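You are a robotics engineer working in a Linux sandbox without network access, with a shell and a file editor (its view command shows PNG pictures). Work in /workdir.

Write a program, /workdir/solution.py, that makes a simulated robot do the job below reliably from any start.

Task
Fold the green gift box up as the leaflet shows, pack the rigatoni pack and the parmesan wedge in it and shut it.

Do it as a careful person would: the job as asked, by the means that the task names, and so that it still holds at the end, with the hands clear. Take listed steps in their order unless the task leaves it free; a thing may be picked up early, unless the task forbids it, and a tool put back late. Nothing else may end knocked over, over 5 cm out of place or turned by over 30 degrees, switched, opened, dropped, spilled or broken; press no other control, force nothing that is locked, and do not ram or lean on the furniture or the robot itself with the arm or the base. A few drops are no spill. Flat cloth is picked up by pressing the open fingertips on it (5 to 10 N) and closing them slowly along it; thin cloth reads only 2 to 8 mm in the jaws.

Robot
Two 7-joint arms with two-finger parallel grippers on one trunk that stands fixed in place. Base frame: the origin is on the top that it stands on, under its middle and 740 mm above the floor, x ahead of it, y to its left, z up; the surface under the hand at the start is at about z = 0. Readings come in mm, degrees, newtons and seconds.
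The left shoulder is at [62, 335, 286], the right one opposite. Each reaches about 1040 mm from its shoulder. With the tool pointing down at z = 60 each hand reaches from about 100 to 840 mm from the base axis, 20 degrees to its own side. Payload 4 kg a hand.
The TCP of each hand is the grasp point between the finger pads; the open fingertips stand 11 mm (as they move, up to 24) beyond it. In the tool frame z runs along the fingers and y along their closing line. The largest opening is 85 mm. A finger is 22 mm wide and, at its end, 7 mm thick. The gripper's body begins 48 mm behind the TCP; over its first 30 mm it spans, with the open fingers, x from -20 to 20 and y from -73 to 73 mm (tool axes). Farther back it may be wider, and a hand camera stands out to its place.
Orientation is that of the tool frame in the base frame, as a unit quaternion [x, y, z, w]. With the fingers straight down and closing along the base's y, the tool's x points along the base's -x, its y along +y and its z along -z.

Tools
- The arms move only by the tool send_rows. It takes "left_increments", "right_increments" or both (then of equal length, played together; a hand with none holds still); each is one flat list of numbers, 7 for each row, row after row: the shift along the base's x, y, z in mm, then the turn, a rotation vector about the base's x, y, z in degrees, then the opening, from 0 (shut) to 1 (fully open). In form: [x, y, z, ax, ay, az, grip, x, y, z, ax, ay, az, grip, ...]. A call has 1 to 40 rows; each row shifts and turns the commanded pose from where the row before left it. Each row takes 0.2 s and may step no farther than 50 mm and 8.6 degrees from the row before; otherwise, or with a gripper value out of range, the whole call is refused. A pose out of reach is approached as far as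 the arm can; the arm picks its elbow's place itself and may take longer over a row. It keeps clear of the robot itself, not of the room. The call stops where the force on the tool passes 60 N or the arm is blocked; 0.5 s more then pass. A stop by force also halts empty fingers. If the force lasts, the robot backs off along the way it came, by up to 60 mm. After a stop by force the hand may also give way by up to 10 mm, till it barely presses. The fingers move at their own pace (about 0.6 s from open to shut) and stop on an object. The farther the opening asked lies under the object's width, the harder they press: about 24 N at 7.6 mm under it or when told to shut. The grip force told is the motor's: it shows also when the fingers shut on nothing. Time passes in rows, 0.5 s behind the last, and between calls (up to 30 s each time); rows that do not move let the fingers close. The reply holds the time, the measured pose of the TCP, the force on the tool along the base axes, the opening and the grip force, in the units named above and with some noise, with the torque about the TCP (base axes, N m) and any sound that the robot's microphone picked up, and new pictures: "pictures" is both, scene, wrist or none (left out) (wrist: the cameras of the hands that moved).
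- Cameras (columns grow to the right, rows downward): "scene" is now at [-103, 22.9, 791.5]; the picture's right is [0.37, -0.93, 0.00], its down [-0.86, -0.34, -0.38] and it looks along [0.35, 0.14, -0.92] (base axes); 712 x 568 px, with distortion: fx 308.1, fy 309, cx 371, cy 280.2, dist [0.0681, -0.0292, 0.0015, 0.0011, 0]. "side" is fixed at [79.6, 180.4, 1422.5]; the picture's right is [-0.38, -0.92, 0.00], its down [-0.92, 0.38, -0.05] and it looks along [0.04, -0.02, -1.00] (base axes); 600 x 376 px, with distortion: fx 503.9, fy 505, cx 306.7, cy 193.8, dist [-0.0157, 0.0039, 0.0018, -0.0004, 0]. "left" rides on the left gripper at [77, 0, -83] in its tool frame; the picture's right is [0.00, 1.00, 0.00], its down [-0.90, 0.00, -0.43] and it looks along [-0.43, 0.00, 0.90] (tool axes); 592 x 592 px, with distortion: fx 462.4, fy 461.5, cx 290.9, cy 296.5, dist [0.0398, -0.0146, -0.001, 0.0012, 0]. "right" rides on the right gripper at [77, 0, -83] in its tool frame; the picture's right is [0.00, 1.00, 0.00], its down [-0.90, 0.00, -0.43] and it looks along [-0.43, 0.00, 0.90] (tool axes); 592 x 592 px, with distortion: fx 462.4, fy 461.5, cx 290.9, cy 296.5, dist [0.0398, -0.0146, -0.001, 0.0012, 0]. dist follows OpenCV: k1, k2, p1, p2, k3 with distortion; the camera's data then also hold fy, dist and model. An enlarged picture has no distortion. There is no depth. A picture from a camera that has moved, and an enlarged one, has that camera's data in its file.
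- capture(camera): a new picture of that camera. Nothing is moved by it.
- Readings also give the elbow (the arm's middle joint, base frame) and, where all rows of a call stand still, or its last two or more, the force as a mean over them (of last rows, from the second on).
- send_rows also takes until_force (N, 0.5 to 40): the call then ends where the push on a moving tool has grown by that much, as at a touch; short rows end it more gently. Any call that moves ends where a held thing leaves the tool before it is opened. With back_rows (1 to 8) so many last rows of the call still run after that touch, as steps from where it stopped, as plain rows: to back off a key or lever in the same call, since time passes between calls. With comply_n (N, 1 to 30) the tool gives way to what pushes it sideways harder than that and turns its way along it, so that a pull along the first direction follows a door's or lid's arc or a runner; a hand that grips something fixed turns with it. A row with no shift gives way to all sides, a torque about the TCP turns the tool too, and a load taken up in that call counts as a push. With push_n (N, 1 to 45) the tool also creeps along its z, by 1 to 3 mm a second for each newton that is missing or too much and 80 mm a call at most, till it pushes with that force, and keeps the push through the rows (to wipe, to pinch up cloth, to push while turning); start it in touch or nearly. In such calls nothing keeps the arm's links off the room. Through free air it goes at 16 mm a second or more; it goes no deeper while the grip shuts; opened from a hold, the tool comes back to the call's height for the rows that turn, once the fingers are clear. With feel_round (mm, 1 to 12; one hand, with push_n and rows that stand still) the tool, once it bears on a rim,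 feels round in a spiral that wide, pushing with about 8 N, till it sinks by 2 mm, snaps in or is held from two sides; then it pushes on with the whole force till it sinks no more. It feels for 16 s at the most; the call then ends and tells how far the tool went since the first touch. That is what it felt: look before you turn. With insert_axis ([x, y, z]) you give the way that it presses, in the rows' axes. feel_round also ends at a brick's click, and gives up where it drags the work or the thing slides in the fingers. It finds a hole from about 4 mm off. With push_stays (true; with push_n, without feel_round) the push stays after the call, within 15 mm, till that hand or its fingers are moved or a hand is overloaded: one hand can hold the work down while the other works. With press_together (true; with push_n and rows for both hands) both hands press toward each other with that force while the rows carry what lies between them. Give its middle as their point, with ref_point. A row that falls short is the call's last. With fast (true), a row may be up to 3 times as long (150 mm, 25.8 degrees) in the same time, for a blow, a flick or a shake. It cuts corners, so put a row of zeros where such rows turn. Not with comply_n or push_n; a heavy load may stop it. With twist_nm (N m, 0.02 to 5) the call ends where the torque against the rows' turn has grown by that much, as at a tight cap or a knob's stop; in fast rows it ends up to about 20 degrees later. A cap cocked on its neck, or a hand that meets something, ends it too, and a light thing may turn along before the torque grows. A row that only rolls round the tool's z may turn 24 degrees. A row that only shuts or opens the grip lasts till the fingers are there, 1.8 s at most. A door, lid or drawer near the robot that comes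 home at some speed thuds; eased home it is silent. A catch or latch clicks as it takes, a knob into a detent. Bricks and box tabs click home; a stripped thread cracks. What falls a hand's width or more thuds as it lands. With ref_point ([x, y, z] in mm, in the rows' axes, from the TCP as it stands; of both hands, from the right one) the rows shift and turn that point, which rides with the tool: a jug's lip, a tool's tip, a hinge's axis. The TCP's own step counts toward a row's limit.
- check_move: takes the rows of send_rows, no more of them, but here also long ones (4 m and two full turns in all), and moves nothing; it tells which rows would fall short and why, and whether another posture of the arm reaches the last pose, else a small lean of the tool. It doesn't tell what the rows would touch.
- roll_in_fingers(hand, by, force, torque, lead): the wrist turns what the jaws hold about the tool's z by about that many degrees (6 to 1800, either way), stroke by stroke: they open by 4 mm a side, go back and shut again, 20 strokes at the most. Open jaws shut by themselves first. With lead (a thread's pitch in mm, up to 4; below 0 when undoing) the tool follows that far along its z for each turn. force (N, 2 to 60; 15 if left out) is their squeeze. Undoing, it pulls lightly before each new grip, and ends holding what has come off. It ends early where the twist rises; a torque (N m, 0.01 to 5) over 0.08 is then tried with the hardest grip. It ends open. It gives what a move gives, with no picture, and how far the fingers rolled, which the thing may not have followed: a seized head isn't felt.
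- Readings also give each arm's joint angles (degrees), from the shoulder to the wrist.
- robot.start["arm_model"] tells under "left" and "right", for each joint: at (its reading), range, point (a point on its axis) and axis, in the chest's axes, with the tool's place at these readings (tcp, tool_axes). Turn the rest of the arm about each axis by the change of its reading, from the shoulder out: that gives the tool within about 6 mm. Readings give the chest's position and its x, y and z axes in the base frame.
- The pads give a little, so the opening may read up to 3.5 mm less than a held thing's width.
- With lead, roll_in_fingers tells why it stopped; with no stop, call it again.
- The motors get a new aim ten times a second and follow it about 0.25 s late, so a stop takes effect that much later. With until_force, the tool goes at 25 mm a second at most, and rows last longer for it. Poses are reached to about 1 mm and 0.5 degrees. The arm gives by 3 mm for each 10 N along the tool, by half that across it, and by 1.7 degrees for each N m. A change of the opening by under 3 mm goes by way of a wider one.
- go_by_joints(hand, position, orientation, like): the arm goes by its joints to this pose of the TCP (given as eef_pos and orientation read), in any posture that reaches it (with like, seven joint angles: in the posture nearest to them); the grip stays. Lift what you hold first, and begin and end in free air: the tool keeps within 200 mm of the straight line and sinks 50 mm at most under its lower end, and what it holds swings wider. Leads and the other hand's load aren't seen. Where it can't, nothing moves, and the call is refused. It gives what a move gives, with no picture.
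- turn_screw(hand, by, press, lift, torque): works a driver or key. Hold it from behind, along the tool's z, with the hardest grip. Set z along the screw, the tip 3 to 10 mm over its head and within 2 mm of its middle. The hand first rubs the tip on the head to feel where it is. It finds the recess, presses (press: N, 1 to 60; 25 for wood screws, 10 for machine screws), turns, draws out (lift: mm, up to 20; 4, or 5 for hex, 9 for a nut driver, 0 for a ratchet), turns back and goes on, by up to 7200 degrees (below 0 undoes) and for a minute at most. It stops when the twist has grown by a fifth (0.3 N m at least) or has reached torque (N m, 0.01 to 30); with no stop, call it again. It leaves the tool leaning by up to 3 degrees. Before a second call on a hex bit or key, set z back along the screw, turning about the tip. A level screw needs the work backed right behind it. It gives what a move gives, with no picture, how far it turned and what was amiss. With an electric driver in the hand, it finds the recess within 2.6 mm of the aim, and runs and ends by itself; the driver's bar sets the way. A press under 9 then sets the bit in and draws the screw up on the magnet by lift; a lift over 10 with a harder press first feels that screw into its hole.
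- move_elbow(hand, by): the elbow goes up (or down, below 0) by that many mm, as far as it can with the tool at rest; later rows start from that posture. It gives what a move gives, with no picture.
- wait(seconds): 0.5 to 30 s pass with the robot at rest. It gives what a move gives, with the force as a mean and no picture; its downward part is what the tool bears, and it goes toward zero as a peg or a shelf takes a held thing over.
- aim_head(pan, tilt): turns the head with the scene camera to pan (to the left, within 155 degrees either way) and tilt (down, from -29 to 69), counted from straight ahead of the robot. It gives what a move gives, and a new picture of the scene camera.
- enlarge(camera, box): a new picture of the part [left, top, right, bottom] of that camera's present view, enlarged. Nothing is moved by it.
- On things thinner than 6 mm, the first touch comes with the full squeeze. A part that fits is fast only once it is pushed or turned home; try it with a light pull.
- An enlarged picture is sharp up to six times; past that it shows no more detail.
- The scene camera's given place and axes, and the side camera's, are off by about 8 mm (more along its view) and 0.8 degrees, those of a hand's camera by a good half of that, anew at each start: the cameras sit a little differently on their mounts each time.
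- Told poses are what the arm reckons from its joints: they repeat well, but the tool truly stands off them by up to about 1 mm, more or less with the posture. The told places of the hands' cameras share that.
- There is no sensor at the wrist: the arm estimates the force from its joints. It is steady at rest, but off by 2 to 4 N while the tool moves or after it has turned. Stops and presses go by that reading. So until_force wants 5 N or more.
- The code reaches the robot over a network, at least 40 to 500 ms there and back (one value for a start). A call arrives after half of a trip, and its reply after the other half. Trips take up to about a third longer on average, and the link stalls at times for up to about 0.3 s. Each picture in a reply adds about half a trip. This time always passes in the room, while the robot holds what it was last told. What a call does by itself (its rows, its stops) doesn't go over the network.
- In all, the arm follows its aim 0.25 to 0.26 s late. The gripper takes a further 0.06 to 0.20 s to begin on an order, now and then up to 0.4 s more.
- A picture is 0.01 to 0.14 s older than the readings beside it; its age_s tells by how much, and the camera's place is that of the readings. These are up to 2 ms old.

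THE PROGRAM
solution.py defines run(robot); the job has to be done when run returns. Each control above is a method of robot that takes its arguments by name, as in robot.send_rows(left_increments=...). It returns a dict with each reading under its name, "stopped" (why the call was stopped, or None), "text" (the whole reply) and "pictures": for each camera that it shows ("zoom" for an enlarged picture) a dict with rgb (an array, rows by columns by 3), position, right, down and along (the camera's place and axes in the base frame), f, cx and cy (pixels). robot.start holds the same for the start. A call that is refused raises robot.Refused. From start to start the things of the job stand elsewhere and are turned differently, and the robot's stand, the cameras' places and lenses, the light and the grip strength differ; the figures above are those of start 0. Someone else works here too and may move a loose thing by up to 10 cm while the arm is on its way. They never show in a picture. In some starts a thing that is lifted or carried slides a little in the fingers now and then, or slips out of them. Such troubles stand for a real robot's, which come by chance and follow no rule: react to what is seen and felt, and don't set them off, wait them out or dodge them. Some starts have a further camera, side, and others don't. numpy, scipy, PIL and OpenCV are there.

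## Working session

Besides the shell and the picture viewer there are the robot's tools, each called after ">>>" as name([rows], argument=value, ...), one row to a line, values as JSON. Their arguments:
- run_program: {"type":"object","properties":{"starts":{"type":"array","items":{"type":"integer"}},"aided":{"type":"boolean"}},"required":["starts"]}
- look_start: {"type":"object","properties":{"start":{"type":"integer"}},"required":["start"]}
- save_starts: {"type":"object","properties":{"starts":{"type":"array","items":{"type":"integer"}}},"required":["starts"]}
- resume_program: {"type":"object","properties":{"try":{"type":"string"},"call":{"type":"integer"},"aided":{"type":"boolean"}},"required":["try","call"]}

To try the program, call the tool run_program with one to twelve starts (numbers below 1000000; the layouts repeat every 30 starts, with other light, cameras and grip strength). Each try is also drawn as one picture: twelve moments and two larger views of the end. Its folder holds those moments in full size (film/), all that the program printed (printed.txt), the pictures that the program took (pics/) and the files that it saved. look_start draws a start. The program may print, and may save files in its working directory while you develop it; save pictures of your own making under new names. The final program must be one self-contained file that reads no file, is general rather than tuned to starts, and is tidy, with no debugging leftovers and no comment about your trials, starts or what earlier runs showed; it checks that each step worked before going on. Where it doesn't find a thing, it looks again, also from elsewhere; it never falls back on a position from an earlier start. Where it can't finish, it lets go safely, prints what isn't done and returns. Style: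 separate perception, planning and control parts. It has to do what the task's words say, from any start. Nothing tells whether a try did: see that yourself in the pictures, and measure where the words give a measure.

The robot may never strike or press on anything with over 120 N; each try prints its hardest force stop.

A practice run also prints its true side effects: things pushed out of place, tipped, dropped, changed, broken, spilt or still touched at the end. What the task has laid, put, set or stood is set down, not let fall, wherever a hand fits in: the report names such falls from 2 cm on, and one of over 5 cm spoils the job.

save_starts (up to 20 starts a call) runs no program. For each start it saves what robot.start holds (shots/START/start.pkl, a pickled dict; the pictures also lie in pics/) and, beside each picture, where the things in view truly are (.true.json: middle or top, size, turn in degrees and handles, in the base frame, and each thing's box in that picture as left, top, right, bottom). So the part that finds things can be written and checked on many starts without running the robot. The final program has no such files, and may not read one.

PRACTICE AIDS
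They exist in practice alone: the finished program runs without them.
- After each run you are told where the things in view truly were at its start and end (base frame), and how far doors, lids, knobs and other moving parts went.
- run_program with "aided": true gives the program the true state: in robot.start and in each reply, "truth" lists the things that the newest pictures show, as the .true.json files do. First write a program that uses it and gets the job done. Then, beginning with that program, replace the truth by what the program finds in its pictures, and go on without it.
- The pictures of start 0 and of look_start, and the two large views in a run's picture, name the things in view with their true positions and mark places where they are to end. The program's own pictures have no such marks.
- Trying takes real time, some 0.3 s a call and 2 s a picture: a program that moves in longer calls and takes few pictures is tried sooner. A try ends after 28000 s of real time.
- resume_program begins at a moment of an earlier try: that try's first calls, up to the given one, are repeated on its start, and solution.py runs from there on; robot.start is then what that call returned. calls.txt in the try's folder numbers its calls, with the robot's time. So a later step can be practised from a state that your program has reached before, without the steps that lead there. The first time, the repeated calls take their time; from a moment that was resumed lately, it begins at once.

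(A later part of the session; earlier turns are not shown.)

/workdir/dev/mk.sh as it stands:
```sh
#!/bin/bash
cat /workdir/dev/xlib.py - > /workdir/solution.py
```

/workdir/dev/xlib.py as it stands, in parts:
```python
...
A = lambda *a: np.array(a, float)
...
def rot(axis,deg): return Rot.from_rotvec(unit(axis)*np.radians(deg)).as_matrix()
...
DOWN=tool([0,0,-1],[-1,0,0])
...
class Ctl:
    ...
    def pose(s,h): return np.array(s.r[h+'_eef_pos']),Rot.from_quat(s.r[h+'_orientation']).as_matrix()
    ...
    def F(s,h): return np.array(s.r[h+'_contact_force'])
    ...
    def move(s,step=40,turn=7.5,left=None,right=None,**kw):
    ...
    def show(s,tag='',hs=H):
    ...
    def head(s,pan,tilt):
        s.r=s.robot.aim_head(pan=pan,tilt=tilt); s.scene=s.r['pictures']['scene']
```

```bash
cd /workdir; d=$(ls -d runs/* | tail -1); cat $d/printed.txt; ls $d/pics/*.png
```

```text
a t=2.9 | l p=[329.7 149.5 289.7] err=[-0.3 -0.5 -0.3] 0.4d F=[ 0.3 -0.5  0.1] w=0.0 q=[ -4   6 -41 105   5  70 141] | r p=[ 299.5 -251.1  299.6] err=[-0.5 -1.1 -0.4] 0.3d F=[-0.8  0.4  0.4] w=0.0 q=[ -70   23 -112  112   22   77  132]
b t=6.1 | l p=[330.1 149.7 289.6] err=[ 0.1 -0.3 -0.4] 0.3d F=[ 0.8  0.1 -0.8] w=0.0 q=[ -4   6 -41 105   5  70 141] | r p=[ 250.1 -200.1  150.6] err=[ 0.1 -0.1  0.6] 0.4d F=[ 0.2 -0.7  1.9] w=0.0 q=[ -45   66 -116  143   60   66  168]
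    T: BOX [136.0, -31.0, 2.0] yaw -90.0 tilt 0, right back ear=0, right lid wing=0, right wall top=0, right inner wall=0, right outer wall=-0, back wall=-0, lid=-0, right front ear=-0, tuck flap=-0, left lid wing=0, front wall=0
c t=10.5 | l p=[330.1 149.6 289.5] err=[ 0.1 -0.4 -0.5] 0.3d F=[ 0.3  0.6 -0.5] w=0.0 q=[ -4   6 -41 105   5  70 141] | r p=[ 220.5 -140.3  199.5] err=[ 0.5 -0.3 -0.5] 0.1d F=[ 0.8 -0.6 -1.4] w=0.0 q=[-36  39 -61 123 -12  58 121]
d t=13.2 | l p=[330.1 149.7 289.5] err=[ 0.1 -0.3 -0.5] 0.3d F=[ 0.2  0.8 -0.4] w=0.0 q=[ -4   6 -41 105   5  70 141] | r p=[ 300.  -250.1  250. ] err=[ 0.  -0.1  0. ] 0.1d F=[ 0.9  0.9 -2.2] w=0.0 q=[ -70   17 -102  120   18   65  139]
e t=15.1 | l p=[199.1  -0.6 249.1] err=[-0.9 -0.6 -0.9] 0.2d F=[ 0.9  0.7 -1.5] w=0.0 q=[ 24  20 -48 102   6  68 108] | r p=[ 299.9 -250.   249.9] err=[-0.1  0.  -0.1] 0.1d F=[ 1.2  0.6 -2.4] w=0.0 q=[ -70   17 -102  120   18   65  139]
    T: BOX [136.0, -31.0, 2.0] yaw -90.0 tilt 0, back wall=-0, left back ear=0, left outer wall=-0, lid=-0, right lid wing=0, left lid wing=0, right back ear=0, left wall top=0, front wall=0, right outer wall=-0, right inner wall=0, left front ear=-0
f t=16.9 | l p=[149.4  40.8  59.1] err=[-0.6  0.8 -0.9] 0.3d F=[-0.6  0.8 -0.3] w=0.0 q=[ 52  30 -28 131  33  25  73] | r p=[ 299.9 -250.   249.9] err=[-0.1  0.  -0.1] 0.2d F=[ 1.   0.8 -2.5] w=0.0 q=[ -69   17 -102  120   18   65  139]
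    T: BOX [136.0, -31.0, 2.0] yaw -90.0 tilt 0, left outer wall=-0, left back ear=0, left wall top=0, back wall=-0, left front ear=-0, left inner wall=0, front wall=0, left lid wing=0, lid=-0, right outer wall=-0, right back ear=0, right front ear=-0
g t=17.9 | l p=[149.2  30.4  33.9] err=[-0.8  0.4 -1.1] 0.2d F=[ 0.6 -0.1 -0.8] w=0.0 q=[ 56  34 -23 131  37  21  69] | r p=[ 299.9 -249.9  249.9] err=[-0.1  0.1 -0.1] 0.1d F=[ 0.6  0.5 -2.3] w=0.0 q=[ -70   17 -102  120   18   65  139]
    T: BOX [136.0, -31.0, 2.0] yaw -90.0 tilt 0, left outer wall=-0, left back ear=0, left wall top=0, back wall=-0, left front ear=-0, front wall=0, left inner wall=0, left lid wing=0, lid=-0, right outer wall=-0, right back ear=0, right front ear=-0
z30 t=18.6 | l p=[149.7  30.8  29.4] err=[-0.3  0.8 -0.6] 0.3d F=[-1.  0. -1.] w=0.0 q=[ 57  35 -22 131  38  20  69]
z28 t=19.4 | l p=[149.5  29.6  27. ] err=[-0.5 -0.4 -1. ] 0.2d F=[-0.1 -0.7  0.2] w=0.0 q=[ 58  35 -21 131  38  20  68]
z27 t=20.2 | l p=[149.6  29.5  26.6] err=[-0.4 -0.5 -0.4] 0.3d F=[ 0.2 -1.   2. ] w=0.0 q=[ 58  35 -21 131  38  20  68]
z26 t=20.9 | l p=[149.6  29.6  26.6] err=[-0.4 -0.4  0.6] 0.3d F=[-0.1 -1.7  3.6] w=0.0 q=[ 58  35 -21 131  38  20  68]
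z25 t=21.7 | l p=[149.6  29.6  26.5] err=[-0.4 -0.4  1.5] 0.3d F=[-0.2 -1.5  6.1] w=0.0 q=[ 58  35 -21 131  38  20  68]
z24 t=22.5 | l p=[149.5  29.4  26.7] err=[-0.5 -0.6  2.7] 0.3d F=[ 0.  -1.2  8.8] w=0.0 q=[ 58  35 -21 131  38  20  68]
z23 t=23.3 | l p=[149.5  29.4  26.7] err=[-0.5 -0.6  3.7] 0.3d F=[-0.3 -0.9 11.8] w=0.0 q=[ 58  35 -21 131  38  19  68]
zero t=24.0 | l p=[149.5  29.4  26.7] err=[-0.5 -0.6  3.7] 0.3d F=[-0.3 -0.9 11.8] w=0.0 q=[ 58  35 -21 131  38  19  68]
zero3 t=25.2 | l p=[149.5  29.4  26.7] err=[-0.5 -0.6  3.7] 0.3d F=[-0.2 -1.  11.9] w=0.0 q=[ 58  35 -21 131  38  19  68]
other t=26.2 | l p=[149.5  29.4  26.7] err=[-0.5 -0.6  3.7] 0.3d F=[-0.6 -1.1 11.4] w=0.0 q=[ 58  35 -21 131  38  19  68] | r p=[ 300.1 -250.5  200.1] err=[ 0.1 -0.5  0.1] 0.3d F=[-0.6  0.  -0.7] w=0.0 q=[-55  17 -86 126  21  55 137]
up1 t=27.1 | l p=[149.5  29.4  26.7] err=[-0.5 -0.6  2.7] 0.3d F=[-0.1 -1.5  8.8] w=0.0 q=[ 58  35 -21 131  38  20  68]
up t=27.9 | l p=[149.7  30.6  58.9] err=[-0.3  0.6 -1.1] 0.4d F=[-0.8 -0.2 -1.3] w=0.0 q=[ 52  31 -28 130  34  26  72]
r t=29.4 | l p=[149.6  30.3  59.1] err=[-0.4  0.3 -0.9] 0.3d F=[-0.2 -0.8 -1.7] w=0.0 q=[ 52  31 -28 130  33  27  73] | r p=[ 224.4 -273.9  133.5] err=[84.4 26.1 73.5] 0.2d F=[ 0.1  0.9 -0.7] w=0.0 q=[-57  18 -88 145  29  38 126]
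     ['right hand out of reach, approached as far as the arm can: row 3 (row 3: joint 4 at its end (1 is at the shoulder); short by 6.0 mm and 0.0 degrees)']
r t=30.3 | l p=[149.7  30.3  59.1] err=[-0.3  0.3 -0.9] 0.3d F=[-0.4 -1.1 -1.9] w=0.0 q=[ 52  31 -28 130  33  27  73] | r p=[ 224.7 -270.9  130.5] err=[ 84.7   9.1 100.5] 0.3d F=[-0.9  0.1 -1. ] w=0.0 q=[-54  21 -88 145  34  39 117]
     ['right hand out of reach, approached as far as the arm can: row 1 (row 1: joint 4 at its end (1 is at the shoulder); short by 32.0 mm and 0.0 degrees)']
24.337833166122437
runs/004_start4/pics/000_left.png
runs/004_start4/pics/000_right.png
runs/004_start4/pics/000_scene.png
runs/004_start4/pics/000_side.png
runs/004_start4/pics/001_scene.png
runs/004_start4/pics/003_right.png
runs/004_start4/pics/006_right.png
runs/004_start4/pics/008_left.png
runs/004_start4/pics/009_left.png
```

```bash
cd /workdir; cat > dev/mont.py <<'E'
import sys,cv2,numpy as np,glob,os
# usage: mont.py out cols scale files...
out,cols,sc=sys.argv[1],int(sys.argv[2]),float(sys.argv[3])
fs=sys.argv[4:]
ims=[]
for f in fs:
    im=cv2.imread(f); im=cv2.resize(im,None,fx=sc,fy=sc,interpolation=cv2.INTER_AREA)
    im=(255*(im/255.)**0.7).astype(np.uint8)
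    cv2.putText(im,os.path.basename(f)[:-4],(4,16),0,0.55,(0,0,255),2); ims.append(im)
h=max(i.shape[0] for i in ims); w=max(i.shape[1] for i in ims)
rows=(len(ims)+cols-1)//cols
M=np.zeros((rows*h,cols*w,3),np.uint8)
for k,i in enumerate(ims): M[k//cols*h:k//cols*h+i.shape[0],k%cols*w:k%cols*w+i.shape[1]]=i
cv2.imwrite(out,M)
E
d=runs/004_start4/pics; python3 dev/mont.py dev/m.png 2 1 $d/003_right.png $d/006_right.png $d/008_left.png $d/009_left.png
```

```text
(no output)
```

View /workdir/dev/m.png

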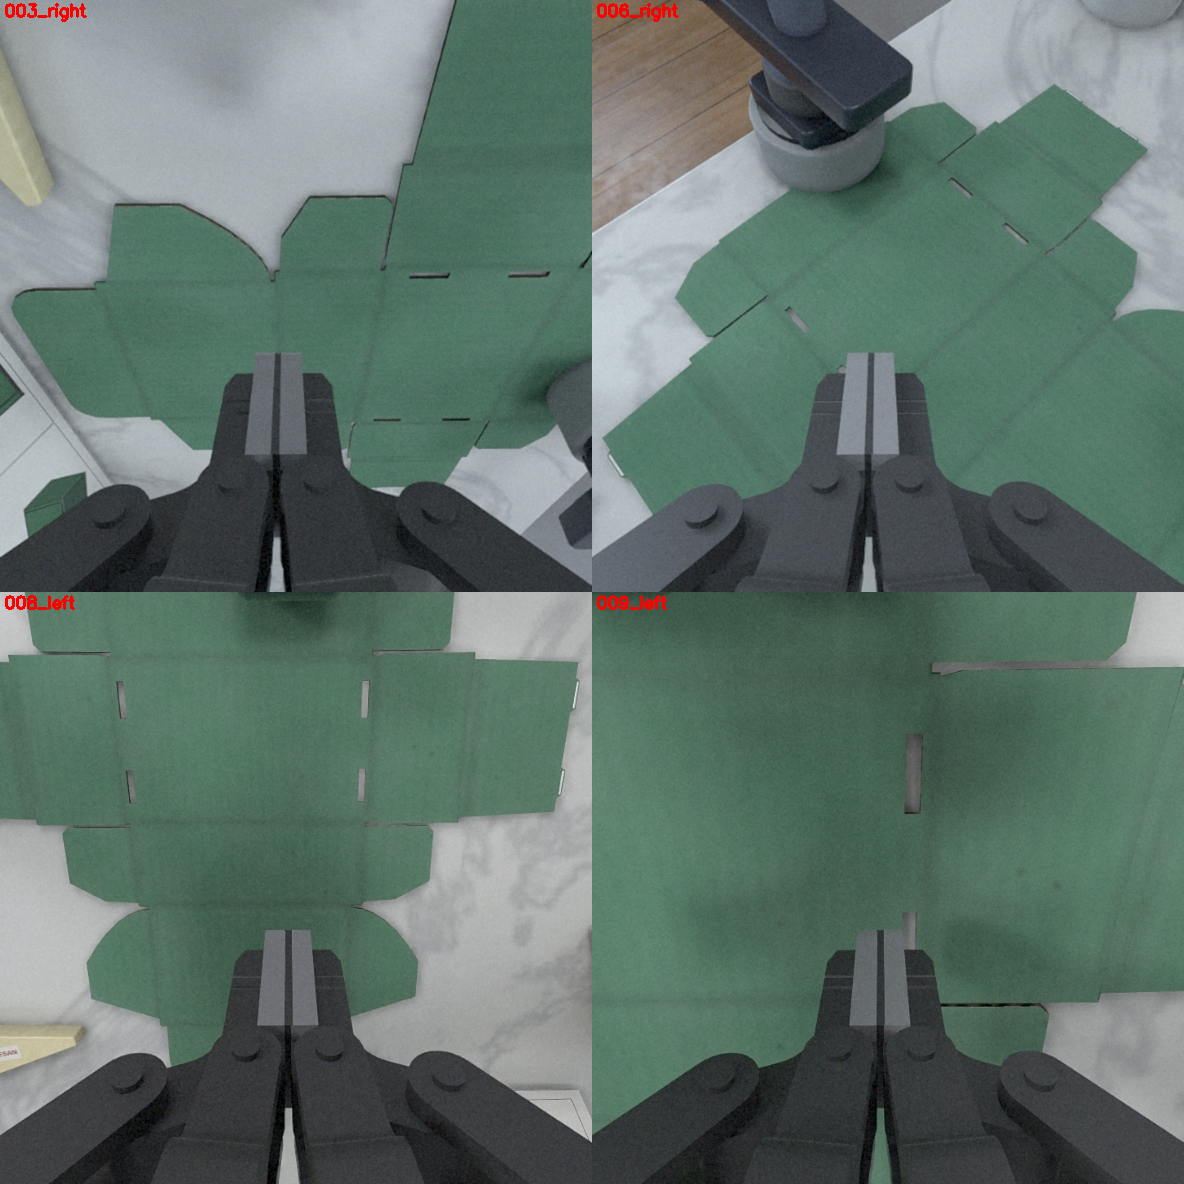

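```bash
cd /workdir; cat >> dev/xlib.py <<'E'
    def ang(s,name):
        for t in s.r.get('truth',[]):
            if t['name']=='green gift box '+name: return t.get('now')
    def box(s):
        for t in s.r.get('truth',[]):
            if t['name']=='green gift box': return t['centre'],t['yaw'],t['tilt']
TIP=23.7
def tip(p,R,g=None): return (np.asarray(p,float)-R[:,2]*TIP,R,g)
E
dev/mk.sh <<'E'
def run(robot):
    c=Ctl(robot)
    c.head(0,66)
    RL=rot([1,0,0],-15)@DOWN
    RR=rot([0,0,1],90)@DOWN   # camera towards -y
    c.move(left=tip([300,0,150],RL,0),right=tip([320,-175,150],RR,0))
    c.move(left=tip([300,0,10],RL,0),right=tip([320,-175,10],RR,0),pictures='both'); c.show('a')
    c.move(left=tip([300,0,-1],RL,0),right=tip([320,-175,-1],RR,0)); c.show('b')
    z0=c.pose('right')[0][2]-TIP
    hinge=A(320,-109.5,1.5)
    c.move(right=tip([320,-175,z0+1],RR)); c.show('c',['right'])
    for y in np.arange(-170,-160,1.):
        c.move(right=tip([320,y,z0+1],RR)); print(y,c.pose('right')[0],c.F('right'),c.F('left'),c.box())
        if c.F('right')[1]<-4: break
    r=hinge[1]-y-11
    print('r',r)
    for a in (3,6,10,15,20,30,40):
        P=hinge+A(0,-r*np.cos(np.radians(a))-11,r*np.sin(np.radians(a))-0.5)
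        c.move(right=tip(P,RR)); print(a,c.pose('right')[0],c.F('right'),c.ang('right lid wing'),c.ang('lid'))
    robot.capture(camera='right')
    for yy in (-135,-125,-118,-114):
      for k in range(1):
        c.move(right=tip([320,yy-11,22],RR),step=8); a1=c.ang('right lid wing');F=c.F('right')
        c.move(right=tip([320,-175,22],RR),step=15); a2=c.ang('right lid wing')
        c.r=robot.wait(seconds=3)
        print(yy,a1,F,a2,c.ang('right lid wing'))
    for yy in (-108,-100,-90,-80,-70):
        c.move(right=tip([320,yy-11,24],RR),step=8); a1=c.ang('right lid wing');F=c.F('right')
        c.move(right=tip([320,-165,24],RR),step=15); a2=c.ang('right lid wing')
        c.r=robot.wait(seconds=3)
        print(yy,a1,F,a2,c.ang('right lid wing'))
    robot.capture(camera='right')
    c.r=robot.wait(seconds=20);print(c.ang('right lid wing'))
E
cat > dev/last.sh <<'E'
#!/bin/bash
cd /workdir; d=$(ls -d runs/* | tail -1); echo $d; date; head -c ${1:-6000} $d/printed.txt
E
chmod +x dev/last.sh
```

```text
(no output)
```

>>> run_program(starts=[4], aided=true)

```text
start 4: the program ran to its end; ended at 97 s after 43 calls; force stops 0; side effects: gift box lid is still touched; picture: runs/005_start4/film.png
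truly, at the start (base frame, mm): green gift box middle [136.0, -31.0, 2.0], turned -90.0 degrees; rigatoni pack middle [317.0, 268.0, 10.0], turned -164.0 degrees; green gift box inside top [140.0, -31.0, 3.0], turned -90.0 degrees; parmesan wedge middle [370.0, -218.0, 9.0], turned 100.0 degrees; leaflet middle [521.0, 35.0, 133.0], turned -88.0 degrees; green gift box left lid wing middle [306.0, 70.0, 2.0], turned to 0.0 degrees (shut 90.0, open 0.0); green gift box tuck flap middle [386.0, -30.0, 2.0], turned to -0.0 degrees (shut 90.0, open 0.0); green gift box left back ear middle [220.0, 78.0, 2.0], turned to 0.0 degrees (shut 90.0, open 0.0); green gift box right lid wing middle [306.0, -131.0, 2.0], turned to 0.0 degrees (shut 90.0, open 0.0); green gift box lid middle [306.0, -30.0, 2.0], turned to -0.0 degrees (shut 90.0, open 0.0); green gift box back wall middle [222.0, -31.0, 2.0], turned to -0.0 degrees (shut 90.0, open 0.0); green gift box left inner wall middle [136.0, 158.0, 2.0], turned to 0.0 degrees (shut 90.0, open 0.0); green gift box left wall top middle [136.0, 124.0, 2.0], turned to 0.0 degrees (shut 90.0, open 0.0); green gift box right back ear middle [221.0, -139.0, 2.0], turned to 0.0 degrees (shut 90.0, open 0.0); green gift box left outer wall middle [136.0, 89.0, 2.0], turned to -0.0 degrees (shut 90.0, open 0.0)
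truly, at the end (base frame, mm): green gift box middle [136.0, -27.0, 2.0], turned -89.0 degrees; rigatoni pack middle [317.0, 268.0, 10.0], turned -164.0 degrees; green gift box inside top [140.0, -27.0, 3.0], turned -89.0 degrees; parmesan wedge middle [370.0, -218.0, 9.0], turned 100.0 degrees; green gift box lid middle [306.0, -24.0, 2.0], turned to 0.0 degrees (shut 90.0, open 0.0); green gift box right lid wing middle [308.0, -124.0, 7.0], turned to 13.3 degrees (shut 90.0, open 0.0); green gift box left lid wing middle [304.0, 76.0, 2.0], turned to 0.2 degrees (shut 90.0, open 0.0); green gift box back wall middle [222.0, -26.0, 2.0], turned to -0.0 degrees (shut 90.0, open 0.0); green gift box tuck flap middle [386.0, -23.0, 2.0], turned to 0.2 degrees (shut 90.0, open 0.0); green gift box right back ear middle [222.0, -134.0, 2.0], turned to 0.4 degrees (shut 90.0, open 0.0); green gift box left back ear middle [218.0, 83.0, 2.0], turned to 0.2 degrees (shut 90.0, open 0.0); green gift box right wall top middle [139.0, -182.0, 2.0], turned to -0.0 degrees (shut 90.0, open 0.0); green gift box right outer wall middle [139.0, -147.0, 2.0], turned to 0.0 degrees (shut 90.0, open 0.0); green gift box left outer wall middle [134.0, 93.0, 2.0], turned to 0.0 degrees (shut 90.0, open 0.0); green gift box right inner wall middle [140.0, -216.0, 2.0], turned to -0.0 degrees (shut 90.0, open 0.0); green gift box left wall top middle [133.0, 128.0, 2.0], turned to 0.0 degrees (shut 90.0, open 0.0)
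truly, parts that move: green gift box left lid wing turns from 90 (shut) to 0 (open) degrees: 0 at the start, 0 to 0.2 on the way, 0.2 at the end; green gift box tuck flap turns from 90 (shut) to 0 (open) degrees: -0 at the start, -0 to 0.2 on the way, 0.2 at the end; green gift box left back ear turns from 90 (shut) to 0 (open) degrees: 0 at the start, 0 to 0.2 on the way, 0.2 at the end; green gift box right lid wing turns from 90 (shut) to 0 (open) degrees: 0 at the start, 0 to 36 on the way, 13.3 at the end; green gift box lid turns from 90 (shut) to 0 (open) degrees: -0 at the start, -0 to -0 on the way, 0 at the end; green gift box back wall turns from 90 (shut) to 0 (open) degrees: -0 at the start, -0 to -0 on the way, -0 at the end; green gift box left inner wall turns from 90 (shut) to 0 (open) degrees: 0 at the start, 0 to 0 on the way, 0 at the end; green gift box left wall top turns from 90 (shut) to 0 (open) degrees: 0 at the start, 0 to 0 on the way, 0 at the end
a t=5.9 | l p=[299.5   6.1  32.9] err=[-0.5 -0.   0. ] 0.3d F=[ 0.1  2.2 -0.3] w=0.0 q=[ 29  38 -22 126  22   9 113] | r p=[ 319.5 -174.7   33.2] err=[-0.5  0.3 -0.5] 0.4d F=[ 1.1 -1.7  3. ] w=0.0 q=[-17  73 -86 131  80  76 157]
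b t=6.8 | l p=[299.5   5.6  26.4] err=[-0.5 -0.5  4.5] 0.3d F=[-1.6  1.5 10.9] w=0.0 q=[ 30  39 -21 126  22   7 112] | r p=[ 319.5 -175.    23.6] err=[-0.5  0.   0.9] 0.4d F=[-1.6 -2.5  5.9] w=0.0 q=[-16  74 -84 132  82  75 157]
c t=7.6 | r p=[ 320.4 -174.7   24.6] err=[0.4 0.3 0. ] 0.4d F=[-0.3 -1.7  2.4] w=0.0 q=[-16  74 -84 132  81  75 157]
-170.0 [ 320.3 -171.9   24.8] [ 0.4 -6.5  2.8] [-1.8  1.8 11. ] ([136.0, -31.0, 2.0], -90.0, 0)
r 49.5
3 [ 320.2 -172.    26.3] [ 0.2 -5.8  1.4] 1.8 0.0
6 [ 320.2 -171.6   29.5] [-0.1 -7.6  0.9] 4.8 0.0
10 [ 320.2 -171.3   32.7] [ 0.6 -7.1  0.7] 8.2 0.0
15 [ 320.3 -170.6   36.9] [ 0.7 -5.3  1. ] 12.9 0.0
20 [ 320.3 -169.6   40.5] [ 0.5 -6.3  1.2] 16.9 0.0
30 [ 320.2 -166.3   48.8] [-0.1 -6.2  0.9] 26.6 0.0
40 [ 320.3 -161.8   56.4] [ 1.9 -8.7  2.6] 35.9 0.0
-135 13.3 [ 1.2 -2.8  2. ] 13.3 13.3
-125 13.3 [ 0.2 -4.2  2.4] 13.3 13.3
-118 13.3 [ 0.  -3.2  1. ] 13.3 13.3
-114 13.3 [ 1.2 -3.5  2.9] 13.3 13.3
-108 13.3 [ 1.1 -3.7  2. ] 13.3 13.3
-100 13.3 [ 0.4 -2.2  0.4] 13.3 13.3
-90 13.3 [ 0.8 -2.2  3.4] 13.3 13.3
-80 13.3 [-0.7 -2.6  1.1] 13.3 13.3
-70 13.3 [ 2.3 -3.7  0.7] 13.3 13.3
13.3
```

```bash
cd /workdir; dev/last.sh 1500
```

```text
runs/005_start4
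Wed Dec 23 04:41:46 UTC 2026
a t=5.9 | l p=[299.5   6.1  32.9] err=[-0.5 -0.   0. ] 0.3d F=[ 0.1  2.2 -0.3] w=0.0 q=[ 29  38 -22 126  22   9 113] | r p=[ 319.5 -174.7   33.2] err=[-0.5  0.3 -0.5] 0.4d F=[ 1.1 -1.7  3. ] w=0.0 q=[-17  73 -86 131  80  76 157]
b t=6.8 | l p=[299.5   5.6  26.4] err=[-0.5 -0.5  4.5] 0.3d F=[-1.6  1.5 10.9] w=0.0 q=[ 30  39 -21 126  22   7 112] | r p=[ 319.5 -175.    23.6] err=[-0.5  0.   0.9] 0.4d F=[-1.6 -2.5  5.9] w=0.0 q=[-16  74 -84 132  82  75 157]
c t=7.6 | r p=[ 320.4 -174.7   24.6] err=[0.4 0.3 0. ] 0.4d F=[-0.3 -1.7  2.4] w=0.0 q=[-16  74 -84 132  81  75 157]
-170.0 [ 320.3 -171.9   24.8] [ 0.4 -6.5  2.8] [-1.8  1.8 11. ] ([136.0, -31.0, 2.0], -90.0, 0)
r 49.5
3 [ 320.2 -172.    26.3] [ 0.2 -5.8  1.4] 1.8 0.0
6 [ 320.2 -171.6   29.5] [-0.1 -7.6  0.9] 4.8 0.0
10 [ 320.2 -171.3   32.7] [ 0.6 -7.1  0.7] 8.2 0.0
15 [ 320.3 -170.6   36.9] [ 0.7 -5.3  1. ] 12.9 0.0
20 [ 320.3 -169.6   40.5] [ 0.5 -6.3  1.2] 16.9 0.0
30 [ 320.2 -166.3   48.8] [-0.1 -6.2  0.9] 26.6 0.0
40 [ 320.3 -161.8   56.4] [ 1.9 -8.7  2.6] 35.9 0.0
-135 13.3 [ 1.2 -2.8  2. ] 13.3 13.3
-125 13.3 [ 0.2 -4.2  2.4] 13.3 13.3
-118 13.3 [ 0.  -3.2  1. ] 13.3 13.3
-114 13.3 [ 1.2 -3.5  2.9] 13.3 13.3
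-108 13.3 [ 1.1 -3.7  2. ] 13.3 13.3
-100 13.3 [ 0.4 -2.2  0.4] 13.3 13.3
-90 13.3 [ 0.8 -2.2  3.4] 13.3 13.3
-80 13.3 [-0.7 -2.6  1.1] 13.3 13.3
-70 13.3 [ 2.3 -3.7  0.7] 13.3 13.3
13.3
```

```bash
cd /workdir; dev/mk.sh <<'E'
def run(robot):
    c=Ctl(robot)
    c.head(0,66)
    RL=rot([1,0,0],-15)@DOWN
    RR=rot([0,0,1],90)@DOWN   # camera towards -y
    c.move(left=tip([300,20,150],RL,0),right=tip([320,-178,150],RR,0))
    c.move(left=tip([300,20,10],RL,0),right=tip([320,-178,10],RR,0),pictures='both')
    c.move(left=tip([300,20,-3],RL,0),right=tip([320,-178,1],RR,0))
    hinge=A(320,-109.5,1.5)
    r=49.5
    def at(a,r,dz=-0.5): return tip(hinge+A(0,-r*np.cos(np.radians(a))-11,r*np.sin(np.radians(a))+dz),RR)
    c.move(right=[at(a,r) for a in (0,0,3,6,10,15,20,25)]+[at(30,r-2,-2),at(35,r-4,-5),at(40,r-4,-9),at(45,r-4,-12),at(55,r-4,-20)],step=5); n='right lid wing'
    print(c.ang(n),c.box())
    for yy in (-130,-120,-112,-106,-100,-92,-84,-76,-68):
        c.move(right=tip([320,yy-11,16],RR),step=8); a1=c.ang(n);F=c.F('right')
        c.move(right=tip([320,-165,16],RR),step=15); a2=c.ang(n)
        c.r=robot.wait(seconds=3)
        print(yy,a1,F,a2,c.ang(n),c.box())
    robot.capture(camera='right')
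    c.r=robot.wait(seconds=20);print(c.ang(n))
    # push back
    c.move(right=[tip([320,-165,80],RR),tip([320,-60,80],RR),tip([320,-60,16],RR)]);print(c.ang(n))
    for yy in (-100,-110,-120,-130):
        c.move(right=tip([320,yy+11,16],RR),step=8); a1=c.ang(n);F=c.F('right')
        c.move(right=tip([320,-60,16],RR),step=15); a2=c.ang(n)
        print(yy,a1,F,a2,c.box())
E
```

```text
(no output)
```

>>> run_program(starts=[4], aided=true)

```text
start 4: the program ran to its end; ended at 107 s after 43 calls; force stops 0; side effects: gift box lid is still touched; picture: runs/006_start4/film.png
truly, at the start (base frame, mm): green gift box middle [136.0, -31.0, 2.0], turned -90.0 degrees; rigatoni pack middle [317.0, 268.0, 10.0], turned -164.0 degrees; green gift box inside top [140.0, -31.0, 3.0], turned -90.0 degrees; parmesan wedge middle [370.0, -218.0, 9.0], turned 100.0 degrees; leaflet middle [521.0, 35.0, 133.0], turned -88.0 degrees; green gift box left lid wing middle [306.0, 70.0, 2.0], turned to 0.0 degrees (shut 90.0, open 0.0); green gift box tuck flap middle [386.0, -30.0, 2.0], turned to -0.0 degrees (shut 90.0, open 0.0); green gift box left back ear middle [220.0, 78.0, 2.0], turned to 0.0 degrees (shut 90.0, open 0.0); green gift box right lid wing middle [306.0, -131.0, 2.0], turned to 0.0 degrees (shut 90.0, open 0.0); green gift box lid middle [306.0, -30.0, 2.0], turned to -0.0 degrees (shut 90.0, open 0.0); green gift box back wall middle [222.0, -31.0, 2.0], turned to -0.0 degrees (shut 90.0, open 0.0); green gift box left inner wall middle [136.0, 158.0, 2.0], turned to 0.0 degrees (shut 90.0, open 0.0); green gift box left wall top middle [136.0, 124.0, 2.0], turned to 0.0 degrees (shut 90.0, open 0.0); green gift box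 right back ear middle [221.0, -139.0, 2.0], turned to 0.0 degrees (shut 90.0, open 0.0); green gift box left outer wall middle [136.0, 89.0, 2.0], turned to -0.0 degrees (shut 90.0, open 0.0)
truly, at the end (base frame, mm): green gift box middle [137.0, -30.0, 2.0], turned -89.0 degrees; rigatoni pack middle [317.0, 268.0, 10.0], turned -164.0 degrees; green gift box inside top [141.0, -30.0, 3.0], turned -89.0 degrees; parmesan wedge middle [370.0, -218.0, 9.0], turned 100.0 degrees; green gift box left lid wing middle [305.0, 73.0, 2.0], turned to 0.3 degrees (shut 90.0, open 0.0); green gift box lid middle [306.0, -28.0, 2.0], turned to 0.0 degrees (shut 90.0, open 0.0); green gift box right lid wing middle [308.0, -128.0, 4.0], turned to 5.2 degrees (shut 90.0, open 0.0); green gift box tuck flap middle [387.0, -27.0, 2.0], turned to 0.2 degrees (shut 90.0, open 0.0); green gift box back wall middle [223.0, -29.0, 2.0], turned to -0.0 degrees (shut 90.0, open 0.0); green gift box left back ear middle [220.0, 80.0, 2.0], turned to 0.2 degrees (shut 90.0, open 0.0); green gift box right back ear middle [222.0, -137.0, 2.0], turned to 0.0 degrees (shut 90.0, open 0.0); green gift box left outer wall middle [136.0, 90.0, 2.0], turned to 0.0 degrees (shut 90.0, open 0.0); green gift box left wall top middle [135.0, 125.0, 2.0], turned to -0.0 degrees (shut 90.0, open 0.0); green gift box right outer wall middle [138.0, -150.0, 2.0], turned to -0.0 degrees (shut 90.0, open 0.0); green gift box left inner wall middle [135.0, 160.0, 2.0], turned to 0.0 degrees (shut 90.0, open 0.0); leaflet middle [521.0, 35.0, 133.0], turned -88.0 degrees
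truly, parts that move: green gift box left lid wing turns from 90 (shut) to 0 (open) degrees: 0 at the start, 0 to 0.3 on the way, 0.3 at the end; green gift box tuck flap turns from 90 (shut) to 0 (open) degrees: -0 at the start, -0 to 0.2 on the way, 0.2 at the end; green gift box left back ear turns from 90 (shut) to 0 (open) degrees: 0 at the start, 0 to 0.2 on the way, 0.2 at the end; green gift box right lid wing turns from 90 (shut) to 0 (open) degrees: 0 at the start, 0 to 5.2 on the way, 5.2 at the end; green gift box lid turns from 90 (shut) to 0 (open) degrees: -0 at the start, -0 to -0 on the way, 0 at the end; green gift box back wall turns from 90 (shut) to 0 (open) degrees: -0 at the start, -0.1 to -0 on the way, -0 at the end; green gift box left inner wall turns from 90 (shut) to 0 (open) degrees: 0 at the start, 0 to 0 on the way, 0 at the end; green gift box left wall top turns from 90 (shut) to 0 (open) degrees: 0 at the start, 0 to 0 on the way, -0 at the end
5.2 ([137.0, -29.0, 2.0], -89.0, 0)
-130 5.2 [ 0.2 -2.1  3.2] 5.2 5.2 ([137.0, -29.0, 2.0], -89.0, 0)
-120 5.2 [-0.4 -2.5  1.6] 5.2 5.2 ([137.0, -29.0, 2.0], -89.0, 0)
-112 5.2 [ 0.  -3.8  1.3] 5.2 5.2 ([137.0, -29.0, 2.0], -89.0, 0)
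-106 5.2 [-1.  -2.9  1.4] 5.2 5.2 ([137.0, -29.0, 2.0], -89.0, 0)
-100 5.2 [-0.3 -2.7  2.2] 5.2 5.2 ([137.0, -29.0, 2.0], -89.0, 0)
-92 5.2 [ 0.4 -3.9  3.5] 5.2 5.2 ([137.0, -29.0, 2.0], -89.0, 0)
-84 5.2 [ 0.4 -3.4  2. ] 5.2 5.2 ([137.0, -29.0, 2.0], -89.0, 0)
-76 5.2 [ 0.4 -2.5  2.7] 5.2 5.2 ([137.0, -29.0, 2.0], -89.0, 0)
-68 5.2 [-0.8 -3.3  1. ] 5.2 5.2 ([137.0, -29.0, 2.0], -89.0, 0)
5.2
5.2
-100 5.2 [ 0.6 -2.7  2.4] 5.2 ([137.0, -30.0, 2.0], -89.0, 0)
-110 5.2 [-1.2 -1.3  1.4] 5.2 ([137.0, -30.0, 2.0], -89.0, 0)
-120 5.2 [0.7 1.  1.8] 5.2 ([137.0, -30.0, 2.0], -89.0, 0)
-130 5.2 [ 0.6 -1.   2. ] 5.2 ([137.0, -30.0, 2.0], -89.0, 0)
```

```bash
cd /workdir; dev/mk.sh <<'E'
def run(robot):
    c=Ctl(robot)
    c.head(0,66)
    RL=rot([1,0,0],-15)@DOWN
    RR=rot([0,0,1],90)@DOWN   # camera towards -y
    c.move(left=tip([300,20,150],RL,0),right=tip([320,-178,150],RR,0))
    c.move(left=tip([300,20,10],RL,0),right=tip([320,-178,10],RR,0),pictures='both')
    c.move(left=tip([300,20,-5],RL,0),right=tip([320,-178,0],RR,0))
    hinge=A(320,-109.5,1.5)
    r=49.5;n='right lid wing'
    def at(a,r,dz=-1.5): return tip(hinge+A(0,-r*np.cos(np.radians(a))-11,r*np.sin(np.radians(a))+dz),RR)
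    c.move(right=[at(a,r) for a in (0,0,3,6,10,15,20,25,30)],step=5); print(c.ang(n),c.F('right'))
    for w in [at(35,r),at(40,r),at(45,r),at(50,r),at(55,r,-3),at(60,r,-6),at(65,r,-10),at(70,r,-15)]:
        c.move(right=w,step=5); print(c.ang(n),c.F('right'))
    for yy in (-120,-112,-106,-100,-92,-84,-76,-68):
        c.move(right=tip([320,yy-11,18],RR),step=8); a1=c.ang(n);F=c.F('right')
        c.move(right=tip([320,-165,18],RR),step=15); a2=c.ang(n)
        c.r=robot.wait(seconds=3)
        print(yy,a1,F,a2,c.ang(n),c.box())
    robot.capture(camera='right')
    c.r=robot.wait(seconds=20);print(c.ang(n))
    # push back
    c.move(right=[tip([320,-165,80],RR),tip([320,-55,80],RR),tip([320,-55,16],RR)]);print(c.ang(n))
    for yy in (-100,-110,-120,-130):
        c.move(right=tip([320,yy+11,16],RR),step=8); a1=c.ang(n);F=c.F('right')
        c.move(right=tip([320,-55,16],RR),step=15); a2=c.ang(n)
        print(yy,a1,F,a2,c.box())
E
```

```text
(no output)
```

>>> run_program(starts=[4], aided=true)

```text
start 4: the program ran to its end; ended at 108 s after 48 calls; force stops 0; side effects: gift box lid is still touched; picture: runs/007_start4/film.png
truly, at the start (base frame, mm): green gift box middle [136.0, -31.0, 2.0], turned -90.0 degrees; rigatoni pack middle [317.0, 268.0, 10.0], turned -164.0 degrees; green gift box inside top [140.0, -31.0, 3.0], turned -90.0 degrees; parmesan wedge middle [370.0, -218.0, 9.0], turned 100.0 degrees; leaflet middle [521.0, 35.0, 133.0], turned -88.0 degrees; green gift box left lid wing middle [306.0, 70.0, 2.0], turned to 0.0 degrees (shut 90.0, open 0.0); green gift box tuck flap middle [386.0, -30.0, 2.0], turned to -0.0 degrees (shut 90.0, open 0.0); green gift box left back ear middle [220.0, 78.0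, 2.0], turned to 0.0 degrees (shut 90.0, open 0.0); green gift box right lid wing middle [306.0, -131.0, 2.0], turned to 0.0 degrees (shut 90.0, open 0.0); green gift box lid middle [306.0, -30.0, 2.0], turned to -0.0 degrees (shut 90.0, open 0.0); green gift box back wall middle [222.0, -31.0, 2.0], turned to -0.0 degrees (shut 90.0, open 0.0); green gift box left inner wall middle [136.0, 158.0, 2.0], turned to 0.0 degrees (shut 90.0, open 0.0); green gift box left wall top middle [136.0, 124.0, 2.0], turned to 0.0 degrees (shut 90.0, open 0.0); green gift box right back ear middle [221.0, -139.0, 2.0], turned to 0.0 degrees (shut 90.0, open 0.0); green gift box left outer wall middle [136.0, 89.0, 2.0], turned to -0.0 degrees (shut 90.0, open 0.0)
truly, at the end (base frame, mm): green gift box middle [143.0, -20.0, 2.0], turned -80.0 degrees; rigatoni pack middle [317.0, 268.0, 10.0], turned -164.0 degrees; green gift box inside top [147.0, -19.0, 3.0], turned -80.0 degrees; parmesan wedge middle [370.0, -218.0, 9.0], turned 100.0 degrees; green gift box lid middle [309.0, 10.0, 1.0], turned to 0.0 degrees (shut 90.0, open 0.0); green gift box right lid wing middle [327.0, -86.0, 13.0], turned to 29.9 degrees (shut 90.0, open 0.0); green gift box left lid wing middle [292.0, 108.0, 2.0], turned to 0.3 degrees (shut 90.0, open 0.0); green gift box back wall middle [227.0, -5.0, 2.0], turned to -0.0 degrees (shut 90.0, open 0.0); green gift box tuck flap middle [388.0, 24.0, 2.0], turned to 0.4 degrees (shut 90.0, open 0.0); green gift box right back ear middle [245.0, -112.0, 2.0], turned to 0.6 degrees (shut 90.0, open 0.0); green gift box left back ear middle [206.0, 102.0, 2.0], turned to 0.2 degrees (shut 90.0, open 0.0); green gift box right outer wall middle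 [164.0, -138.0, 2.0], turned to 0.0 degrees (shut 90.0, open 0.0); green gift box left outer wall middle [122.0, 98.0, 2.0], turned to 0.0 degrees (shut 90.0, open 0.0); green gift box right wall top middle [170.0, -173.0, 2.0], turned to -0.0 degrees (shut 90.0, open 0.0); green gift box right inner wall middle [176.0, -206.0, 2.0], turned to -0.0 degrees (shut 90.0, open 0.0); green gift box left wall top middle [115.0, 132.0, 2.0], turned to -0.0 degrees (shut 90.0, open 0.0)
truly, parts that move: green gift box left lid wing turns from 90 (shut) to 0 (open) degrees: 0 at the start, 0 to 0.3 on the way, 0.3 at the end; green gift box tuck flap turns from 90 (shut) to 0 (open) degrees: -0 at the start, -0 to 0.4 on the way, 0.4 at the end; green gift box left back ear turns from 90 (shut) to 0 (open) degrees: 0 at the start, 0 to 0.2 on the way, 0.2 at the end; green gift box right lid wing turns from 90 (shut) to 0 (open) degrees: 0 at the start, 0 to 89.8 on the way, 29.9 at the end; green gift box lid turns from 90 (shut) to 0 (open) degrees: -0 at the start, -0 to 0.1 on the way, 0 at the end; green gift box back wall turns from 90 (shut) to 0 (open) degrees: -0 at the start, -0.1 to -0 on the way, -0 at the end; green gift box left inner wall turns from 90 (shut) to 0 (open) degrees: 0 at the start, 0 to 0 on the way, 0 at the end; green gift box left wall top turns from 90 (shut) to 0 (open) degrees: 0 at the start, 0 to 0 on the way, -0 at the end
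26.5 [-0.3 -7.9  1.6]
30.1 [-1.7 -8.3  2.7]
35.3 [-0.1 -8.6  3.7]
40.5 [ 0.  -7.5  4.3]
45.6 [ 0.1 -8.1  4.9]
48.3 [ -1.8 -10.6   8.6]
51.4 [ -1.6 -14.5  13.5]
52.4 [ -0.9 -21.5  23.6]
52.8 [ -2.  -30.5  34.4]
-120 21.7 [  2.  -30.6  13.6] 20.3 20.3 ([138.0, -27.0, 2.0], -88.0, 0)
-112 22.2 [  1.6 -33.7  13.3] 23.8 23.8 ([139.0, -22.0, 2.0], -86.0, 0)
-106 28.4 [ -0.6 -33.6  16.4] 25.7 25.7 ([139.0, -21.0, 2.0], -85.0, 0)
-100 31.3 [ -1.4 -33.9  19.2] 25.6 25.6 ([140.0, -20.0, 2.0], -83.0, 0)
-92 30.0 [ -0.6 -34.2  17.7] 25.4 25.4 ([142.0, -19.0, 2.0], -81.0, 0)
-84 70.5 [-0.2 -5.9  3.8] 32.7 32.7 ([143.0, -19.0, 2.0], -80.0, 0)
-76 80.7 [-1.4 -4.   1.9] 38.3 38.3 ([143.0, -19.0, 2.0], -80.0, 0)
-68 89.8 [ 0.1 -4.5  0.7] 43.1 43.1 ([143.0, -20.0, 2.0], -80.0, 0)
43.1
43.1
-100 21.1 [-0.1 -2.2  2.5] 32.3 ([143.0, -20.0, 2.0], -80.0, 0)
-110 16.4 [-0.1 -0.5  2.3] 31.9 ([143.0, -20.0, 2.0], -80.0, 0)
-120 14.7 [0.3 0.  2.7] 30.9 ([143.0, -20.0, 2.0], -80.0, 0)
-130 14.7 [ 0.3 -1.5  3. ] 29.9 ([143.0, -20.0, 2.0], -80.0, 0)
```

```bash
cd /workdir; cat >> dev/xlib.py <<'E'
def arc(a,L,ov=15,sq=2.0,t=1.5):
    """(out, up) of the finger's leading bottom edge from the hinge, flap at angle a"""
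    s,c=np.sin(np.radians(a)),np.cos(np.radians(a))
    if a<=60: r=L-sq; return r*c+t*s,r*s-t*c
    if a<=90:
        k=min(1,(a-60)/10); r=L-sq*(1-k)
        return r*c+t*s,r*s-t*c-ov*max(0,min(1,(a-66)/20))
    r=L-ov; return r*c+t*s,r*s-t*c
E
dev/mk.sh <<'E'
def run(robot):
    c=Ctl(robot)
    c.head(0,66)
    RL=rot([1,0,0],-20)@DOWN
    RR=rot([0,0,1],90)@DOWN   # camera towards -y
    c.move(left=tip([300,40,150],RL,0),right=tip([320,-178,150],RR,0))
    c.move(left=tip([300,40,10],RL,0),right=tip([320,-178,10],RR,0),pictures='both')
    c.move(left=tip([300,40,-5],RL,0),right=tip([320,-178,0],RR,0))
    hinge=A(320,-109.5,1.5)
    n='right lid wing'
    def at(a):
        o,u=arc(a,51.5); return tip(hinge+A(0,-o-11,u),RR)
    c.move(right=[at(a) for a in (0,0,3,6,10,15,20,25,30,35,40,45,50,55,60)],step=5); print(c.ang(n),c.F('right'))
    c.move(right=[at(a) for a in (65,70,75,80,85,90)],step=5); print(c.ang(n),c.F('right'))
    def back(a): return [at(b) for b in range(a,89,-10)]+[tip([320,-170,30],RR)]
    for a,w in ((90,0),(90,10),(110,0),(130,0),(130,10),(150,0),(160,0),(170,0),(178,0),(178,10)):
        c.move(right=[tip([320,-150,37],RR)]+[at(b) for b in list(range(90,a,10))+[a]],step=10)
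        if w: c.r=robot.wait(seconds=w)
        a1=c.ang(n);F=c.F('right')
        c.move(right=back(a),step=20); a2=c.ang(n)
        c.r=robot.wait(seconds=3)
        print(a,w,a1,F,a2,c.ang(n),c.box())
    robot.capture(camera='right')
    c.r=robot.wait(seconds=30);print(c.ang(n))
E
```

```text
(no output)
```

>>> run_program(starts=[4], aided=true)

```text
start 4: the program ran to its end; ended at 161 s after 41 calls; force stops 0; side effects: gift box lid is still touched; picture: runs/008_start4/film.png
truly, at the start (base frame, mm): green gift box middle [136.0, -31.0, 2.0], turned -90.0 degrees; rigatoni pack middle [317.0, 268.0, 10.0], turned -164.0 degrees; green gift box inside top [140.0, -31.0, 3.0], turned -90.0 degrees; parmesan wedge middle [370.0, -218.0, 9.0], turned 100.0 degrees; leaflet middle [521.0, 35.0, 133.0], turned -88.0 degrees; green gift box left lid wing middle [306.0, 70.0, 2.0], turned to 0.0 degrees (shut 90.0, open 0.0); green gift box tuck flap middle [386.0, -30.0, 2.0], turned to -0.0 degrees (shut 90.0, open 0.0); green gift box left back ear middle [220.0, 78.0, 2.0], turned to 0.0 degrees (shut 90.0, open 0.0); green gift box right lid wing middle [306.0, -131.0, 2.0], turned to 0.0 degrees (shut 90.0, open 0.0); green gift box lid middle [306.0, -30.0, 2.0], turned to -0.0 degrees (shut 90.0, open 0.0); green gift box back wall middle [222.0, -31.0, 2.0], turned to -0.0 degrees (shut 90.0, open 0.0); green gift box left inner wall middle [136.0, 158.0, 2.0], turned to 0.0 degrees (shut 90.0, open 0.0); green gift box left wall top middle [136.0, 124.0, 2.0], turned to 0.0 degrees (shut 90.0, open 0.0); green gift box right back ear middle [221.0, -139.0, 2.0], turned to 0.0 degrees (shut 90.0, open 0.0); green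 gift box left outer wall middle [136.0, 89.0, 2.0], turned to -0.0 degrees (shut 90.0, open 0.0)
truly, at the end (base frame, mm): green gift box middle [137.0, -31.0, 2.0], turned -90.0 degrees; rigatoni pack middle [317.0, 268.0, 10.0], turned -164.0 degrees; green gift box inside top [141.0, -31.0, 3.0], turned -90.0 degrees; parmesan wedge middle [370.0, -218.0, 9.0], turned 100.0 degrees; green gift box left lid wing middle [306.0, 70.0, 2.0], turned to 0.6 degrees (shut 90.0, open 0.0); green gift box right lid wing middle [307.0, -102.0, 24.0], turned to 103.5 degrees (shut 90.0, open 0.0); green gift box lid middle [306.0, -31.0, 1.0], turned to 0.1 degrees (shut 90.0, open 0.0); green gift box left back ear middle [221.0, 78.0, 2.0], turned to 0.6 degrees (shut 90.0, open 0.0); green gift box back wall middle [223.0, -31.0, 2.0], turned to -0.1 degrees (shut 90.0, open 0.0); green gift box right back ear middle [221.0, -140.0, 2.0], turned to 0.3 degrees (shut 90.0, open 0.0); green gift box tuck flap middle [387.0, -30.0, 2.0], turned to 0.4 degrees (shut 90.0, open 0.0); green gift box left outer wall middle [137.0, 89.0, 2.0], turned to 0.3 degrees (shut 90.0, open 0.0); green gift box left wall top middle [137.0, 124.0, 2.0], turned to -0.0 degrees (shut 90.0, open 0.0); green gift box right wall top middle [137.0, -186.0, 2.0], turned to -0.0 degrees (shut 90.0, open 0.0); green gift box right outer wall middle [137.0, -151.0, 2.0], turned to -0.0 degrees (shut 90.0, open 0.0); green gift box right inner wall middle [138.0, -220.0, 2.0], turned to -0.0 degrees (shut 90.0, open 0.0)
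truly, parts that move: green gift box left lid wing turns from 90 (shut) to 0 (open) degrees: 0 at the start, 0 to 0.6 on the way, 0.6 at the end; green gift box tuck flap turns from 90 (shut) to 0 (open) degrees: -0 at the start, -0 to 0.5 on the way, 0.4 at the end; green gift box left back ear turns from 90 (shut) to 0 (open) degrees: 0 at the start, 0 to 0.6 on the way, 0.6 at the end; green gift box right lid wing turns from 90 (shut) to 0 (open) degrees: 0 at the start, 0 to 172 on the way, 103.5 at the end; green gift box lid turns from 90 (shut) to 0 (open) degrees: -0 at the start, -0 to 0.1 on the way, 0.1 at the end; green gift box back wall turns from 90 (shut) to 0 (open) degrees: -0 at the start, -0.1 to -0 on the way, -0.1 at the end; green gift box left inner wall turns from 90 (shut) to 0 (open) degrees: 0 at the start, 0 to 0 on the way, -0 at the end; green gift box left wall top turns from 90 (shut) to 0 (open) degrees: 0 at the start, 0 to 0 on the way, -0 at the end
52.9 [ 0.9 -8.7  6.1]
87.7 [-5.1 -5.5 42.7]
90 0 87.4 [-4.7 -6.6 42.9] 35.3 35.3 ([136.0, -31.0, 2.0], -90.0, 0)
90 10 91.0 [-5.4 -5.  43.3] 41.8 41.8 ([137.0, -31.0, 2.0], -90.0, 0)
110 0 105.8 [-0.2 -4.9  2.2] 55.7 55.7 ([137.0, -31.0, 2.0], -90.0, 0)
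130 0 127.7 [ 0.  -3.9  4.2] 64.3 64.3 ([137.0, -31.0, 2.0], -90.0, 0)
130 10 127.4 [-0.9 -4.5  5.1] 75.2 75.2 ([137.0, -31.0, 2.0], -90.0, 0)
150 0 149.4 [-0.3 -4.2  4.5] 80.3 80.3 ([137.0, -31.0, 2.0], -90.0, 0)
160 0 161.4 [-1.  -3.2  4.8] 85.9 85.9 ([137.0, -31.0, 2.0], -90.0, 0)
170 0 172.0 [ 0.7 -2.4  4.9] 91.9 91.9 ([137.0, -31.0, 2.0], -90.0, 0)
178 0 172.0 [-2.5 -7.6 19.1] 96.2 96.2 ([137.0, -31.0, 2.0], -90.0, 0)
178 10 172.0 [-0.9 -9.9 18. ] 103.5 103.5 ([137.0, -31.0, 2.0], -90.0, 0)
103.5
```

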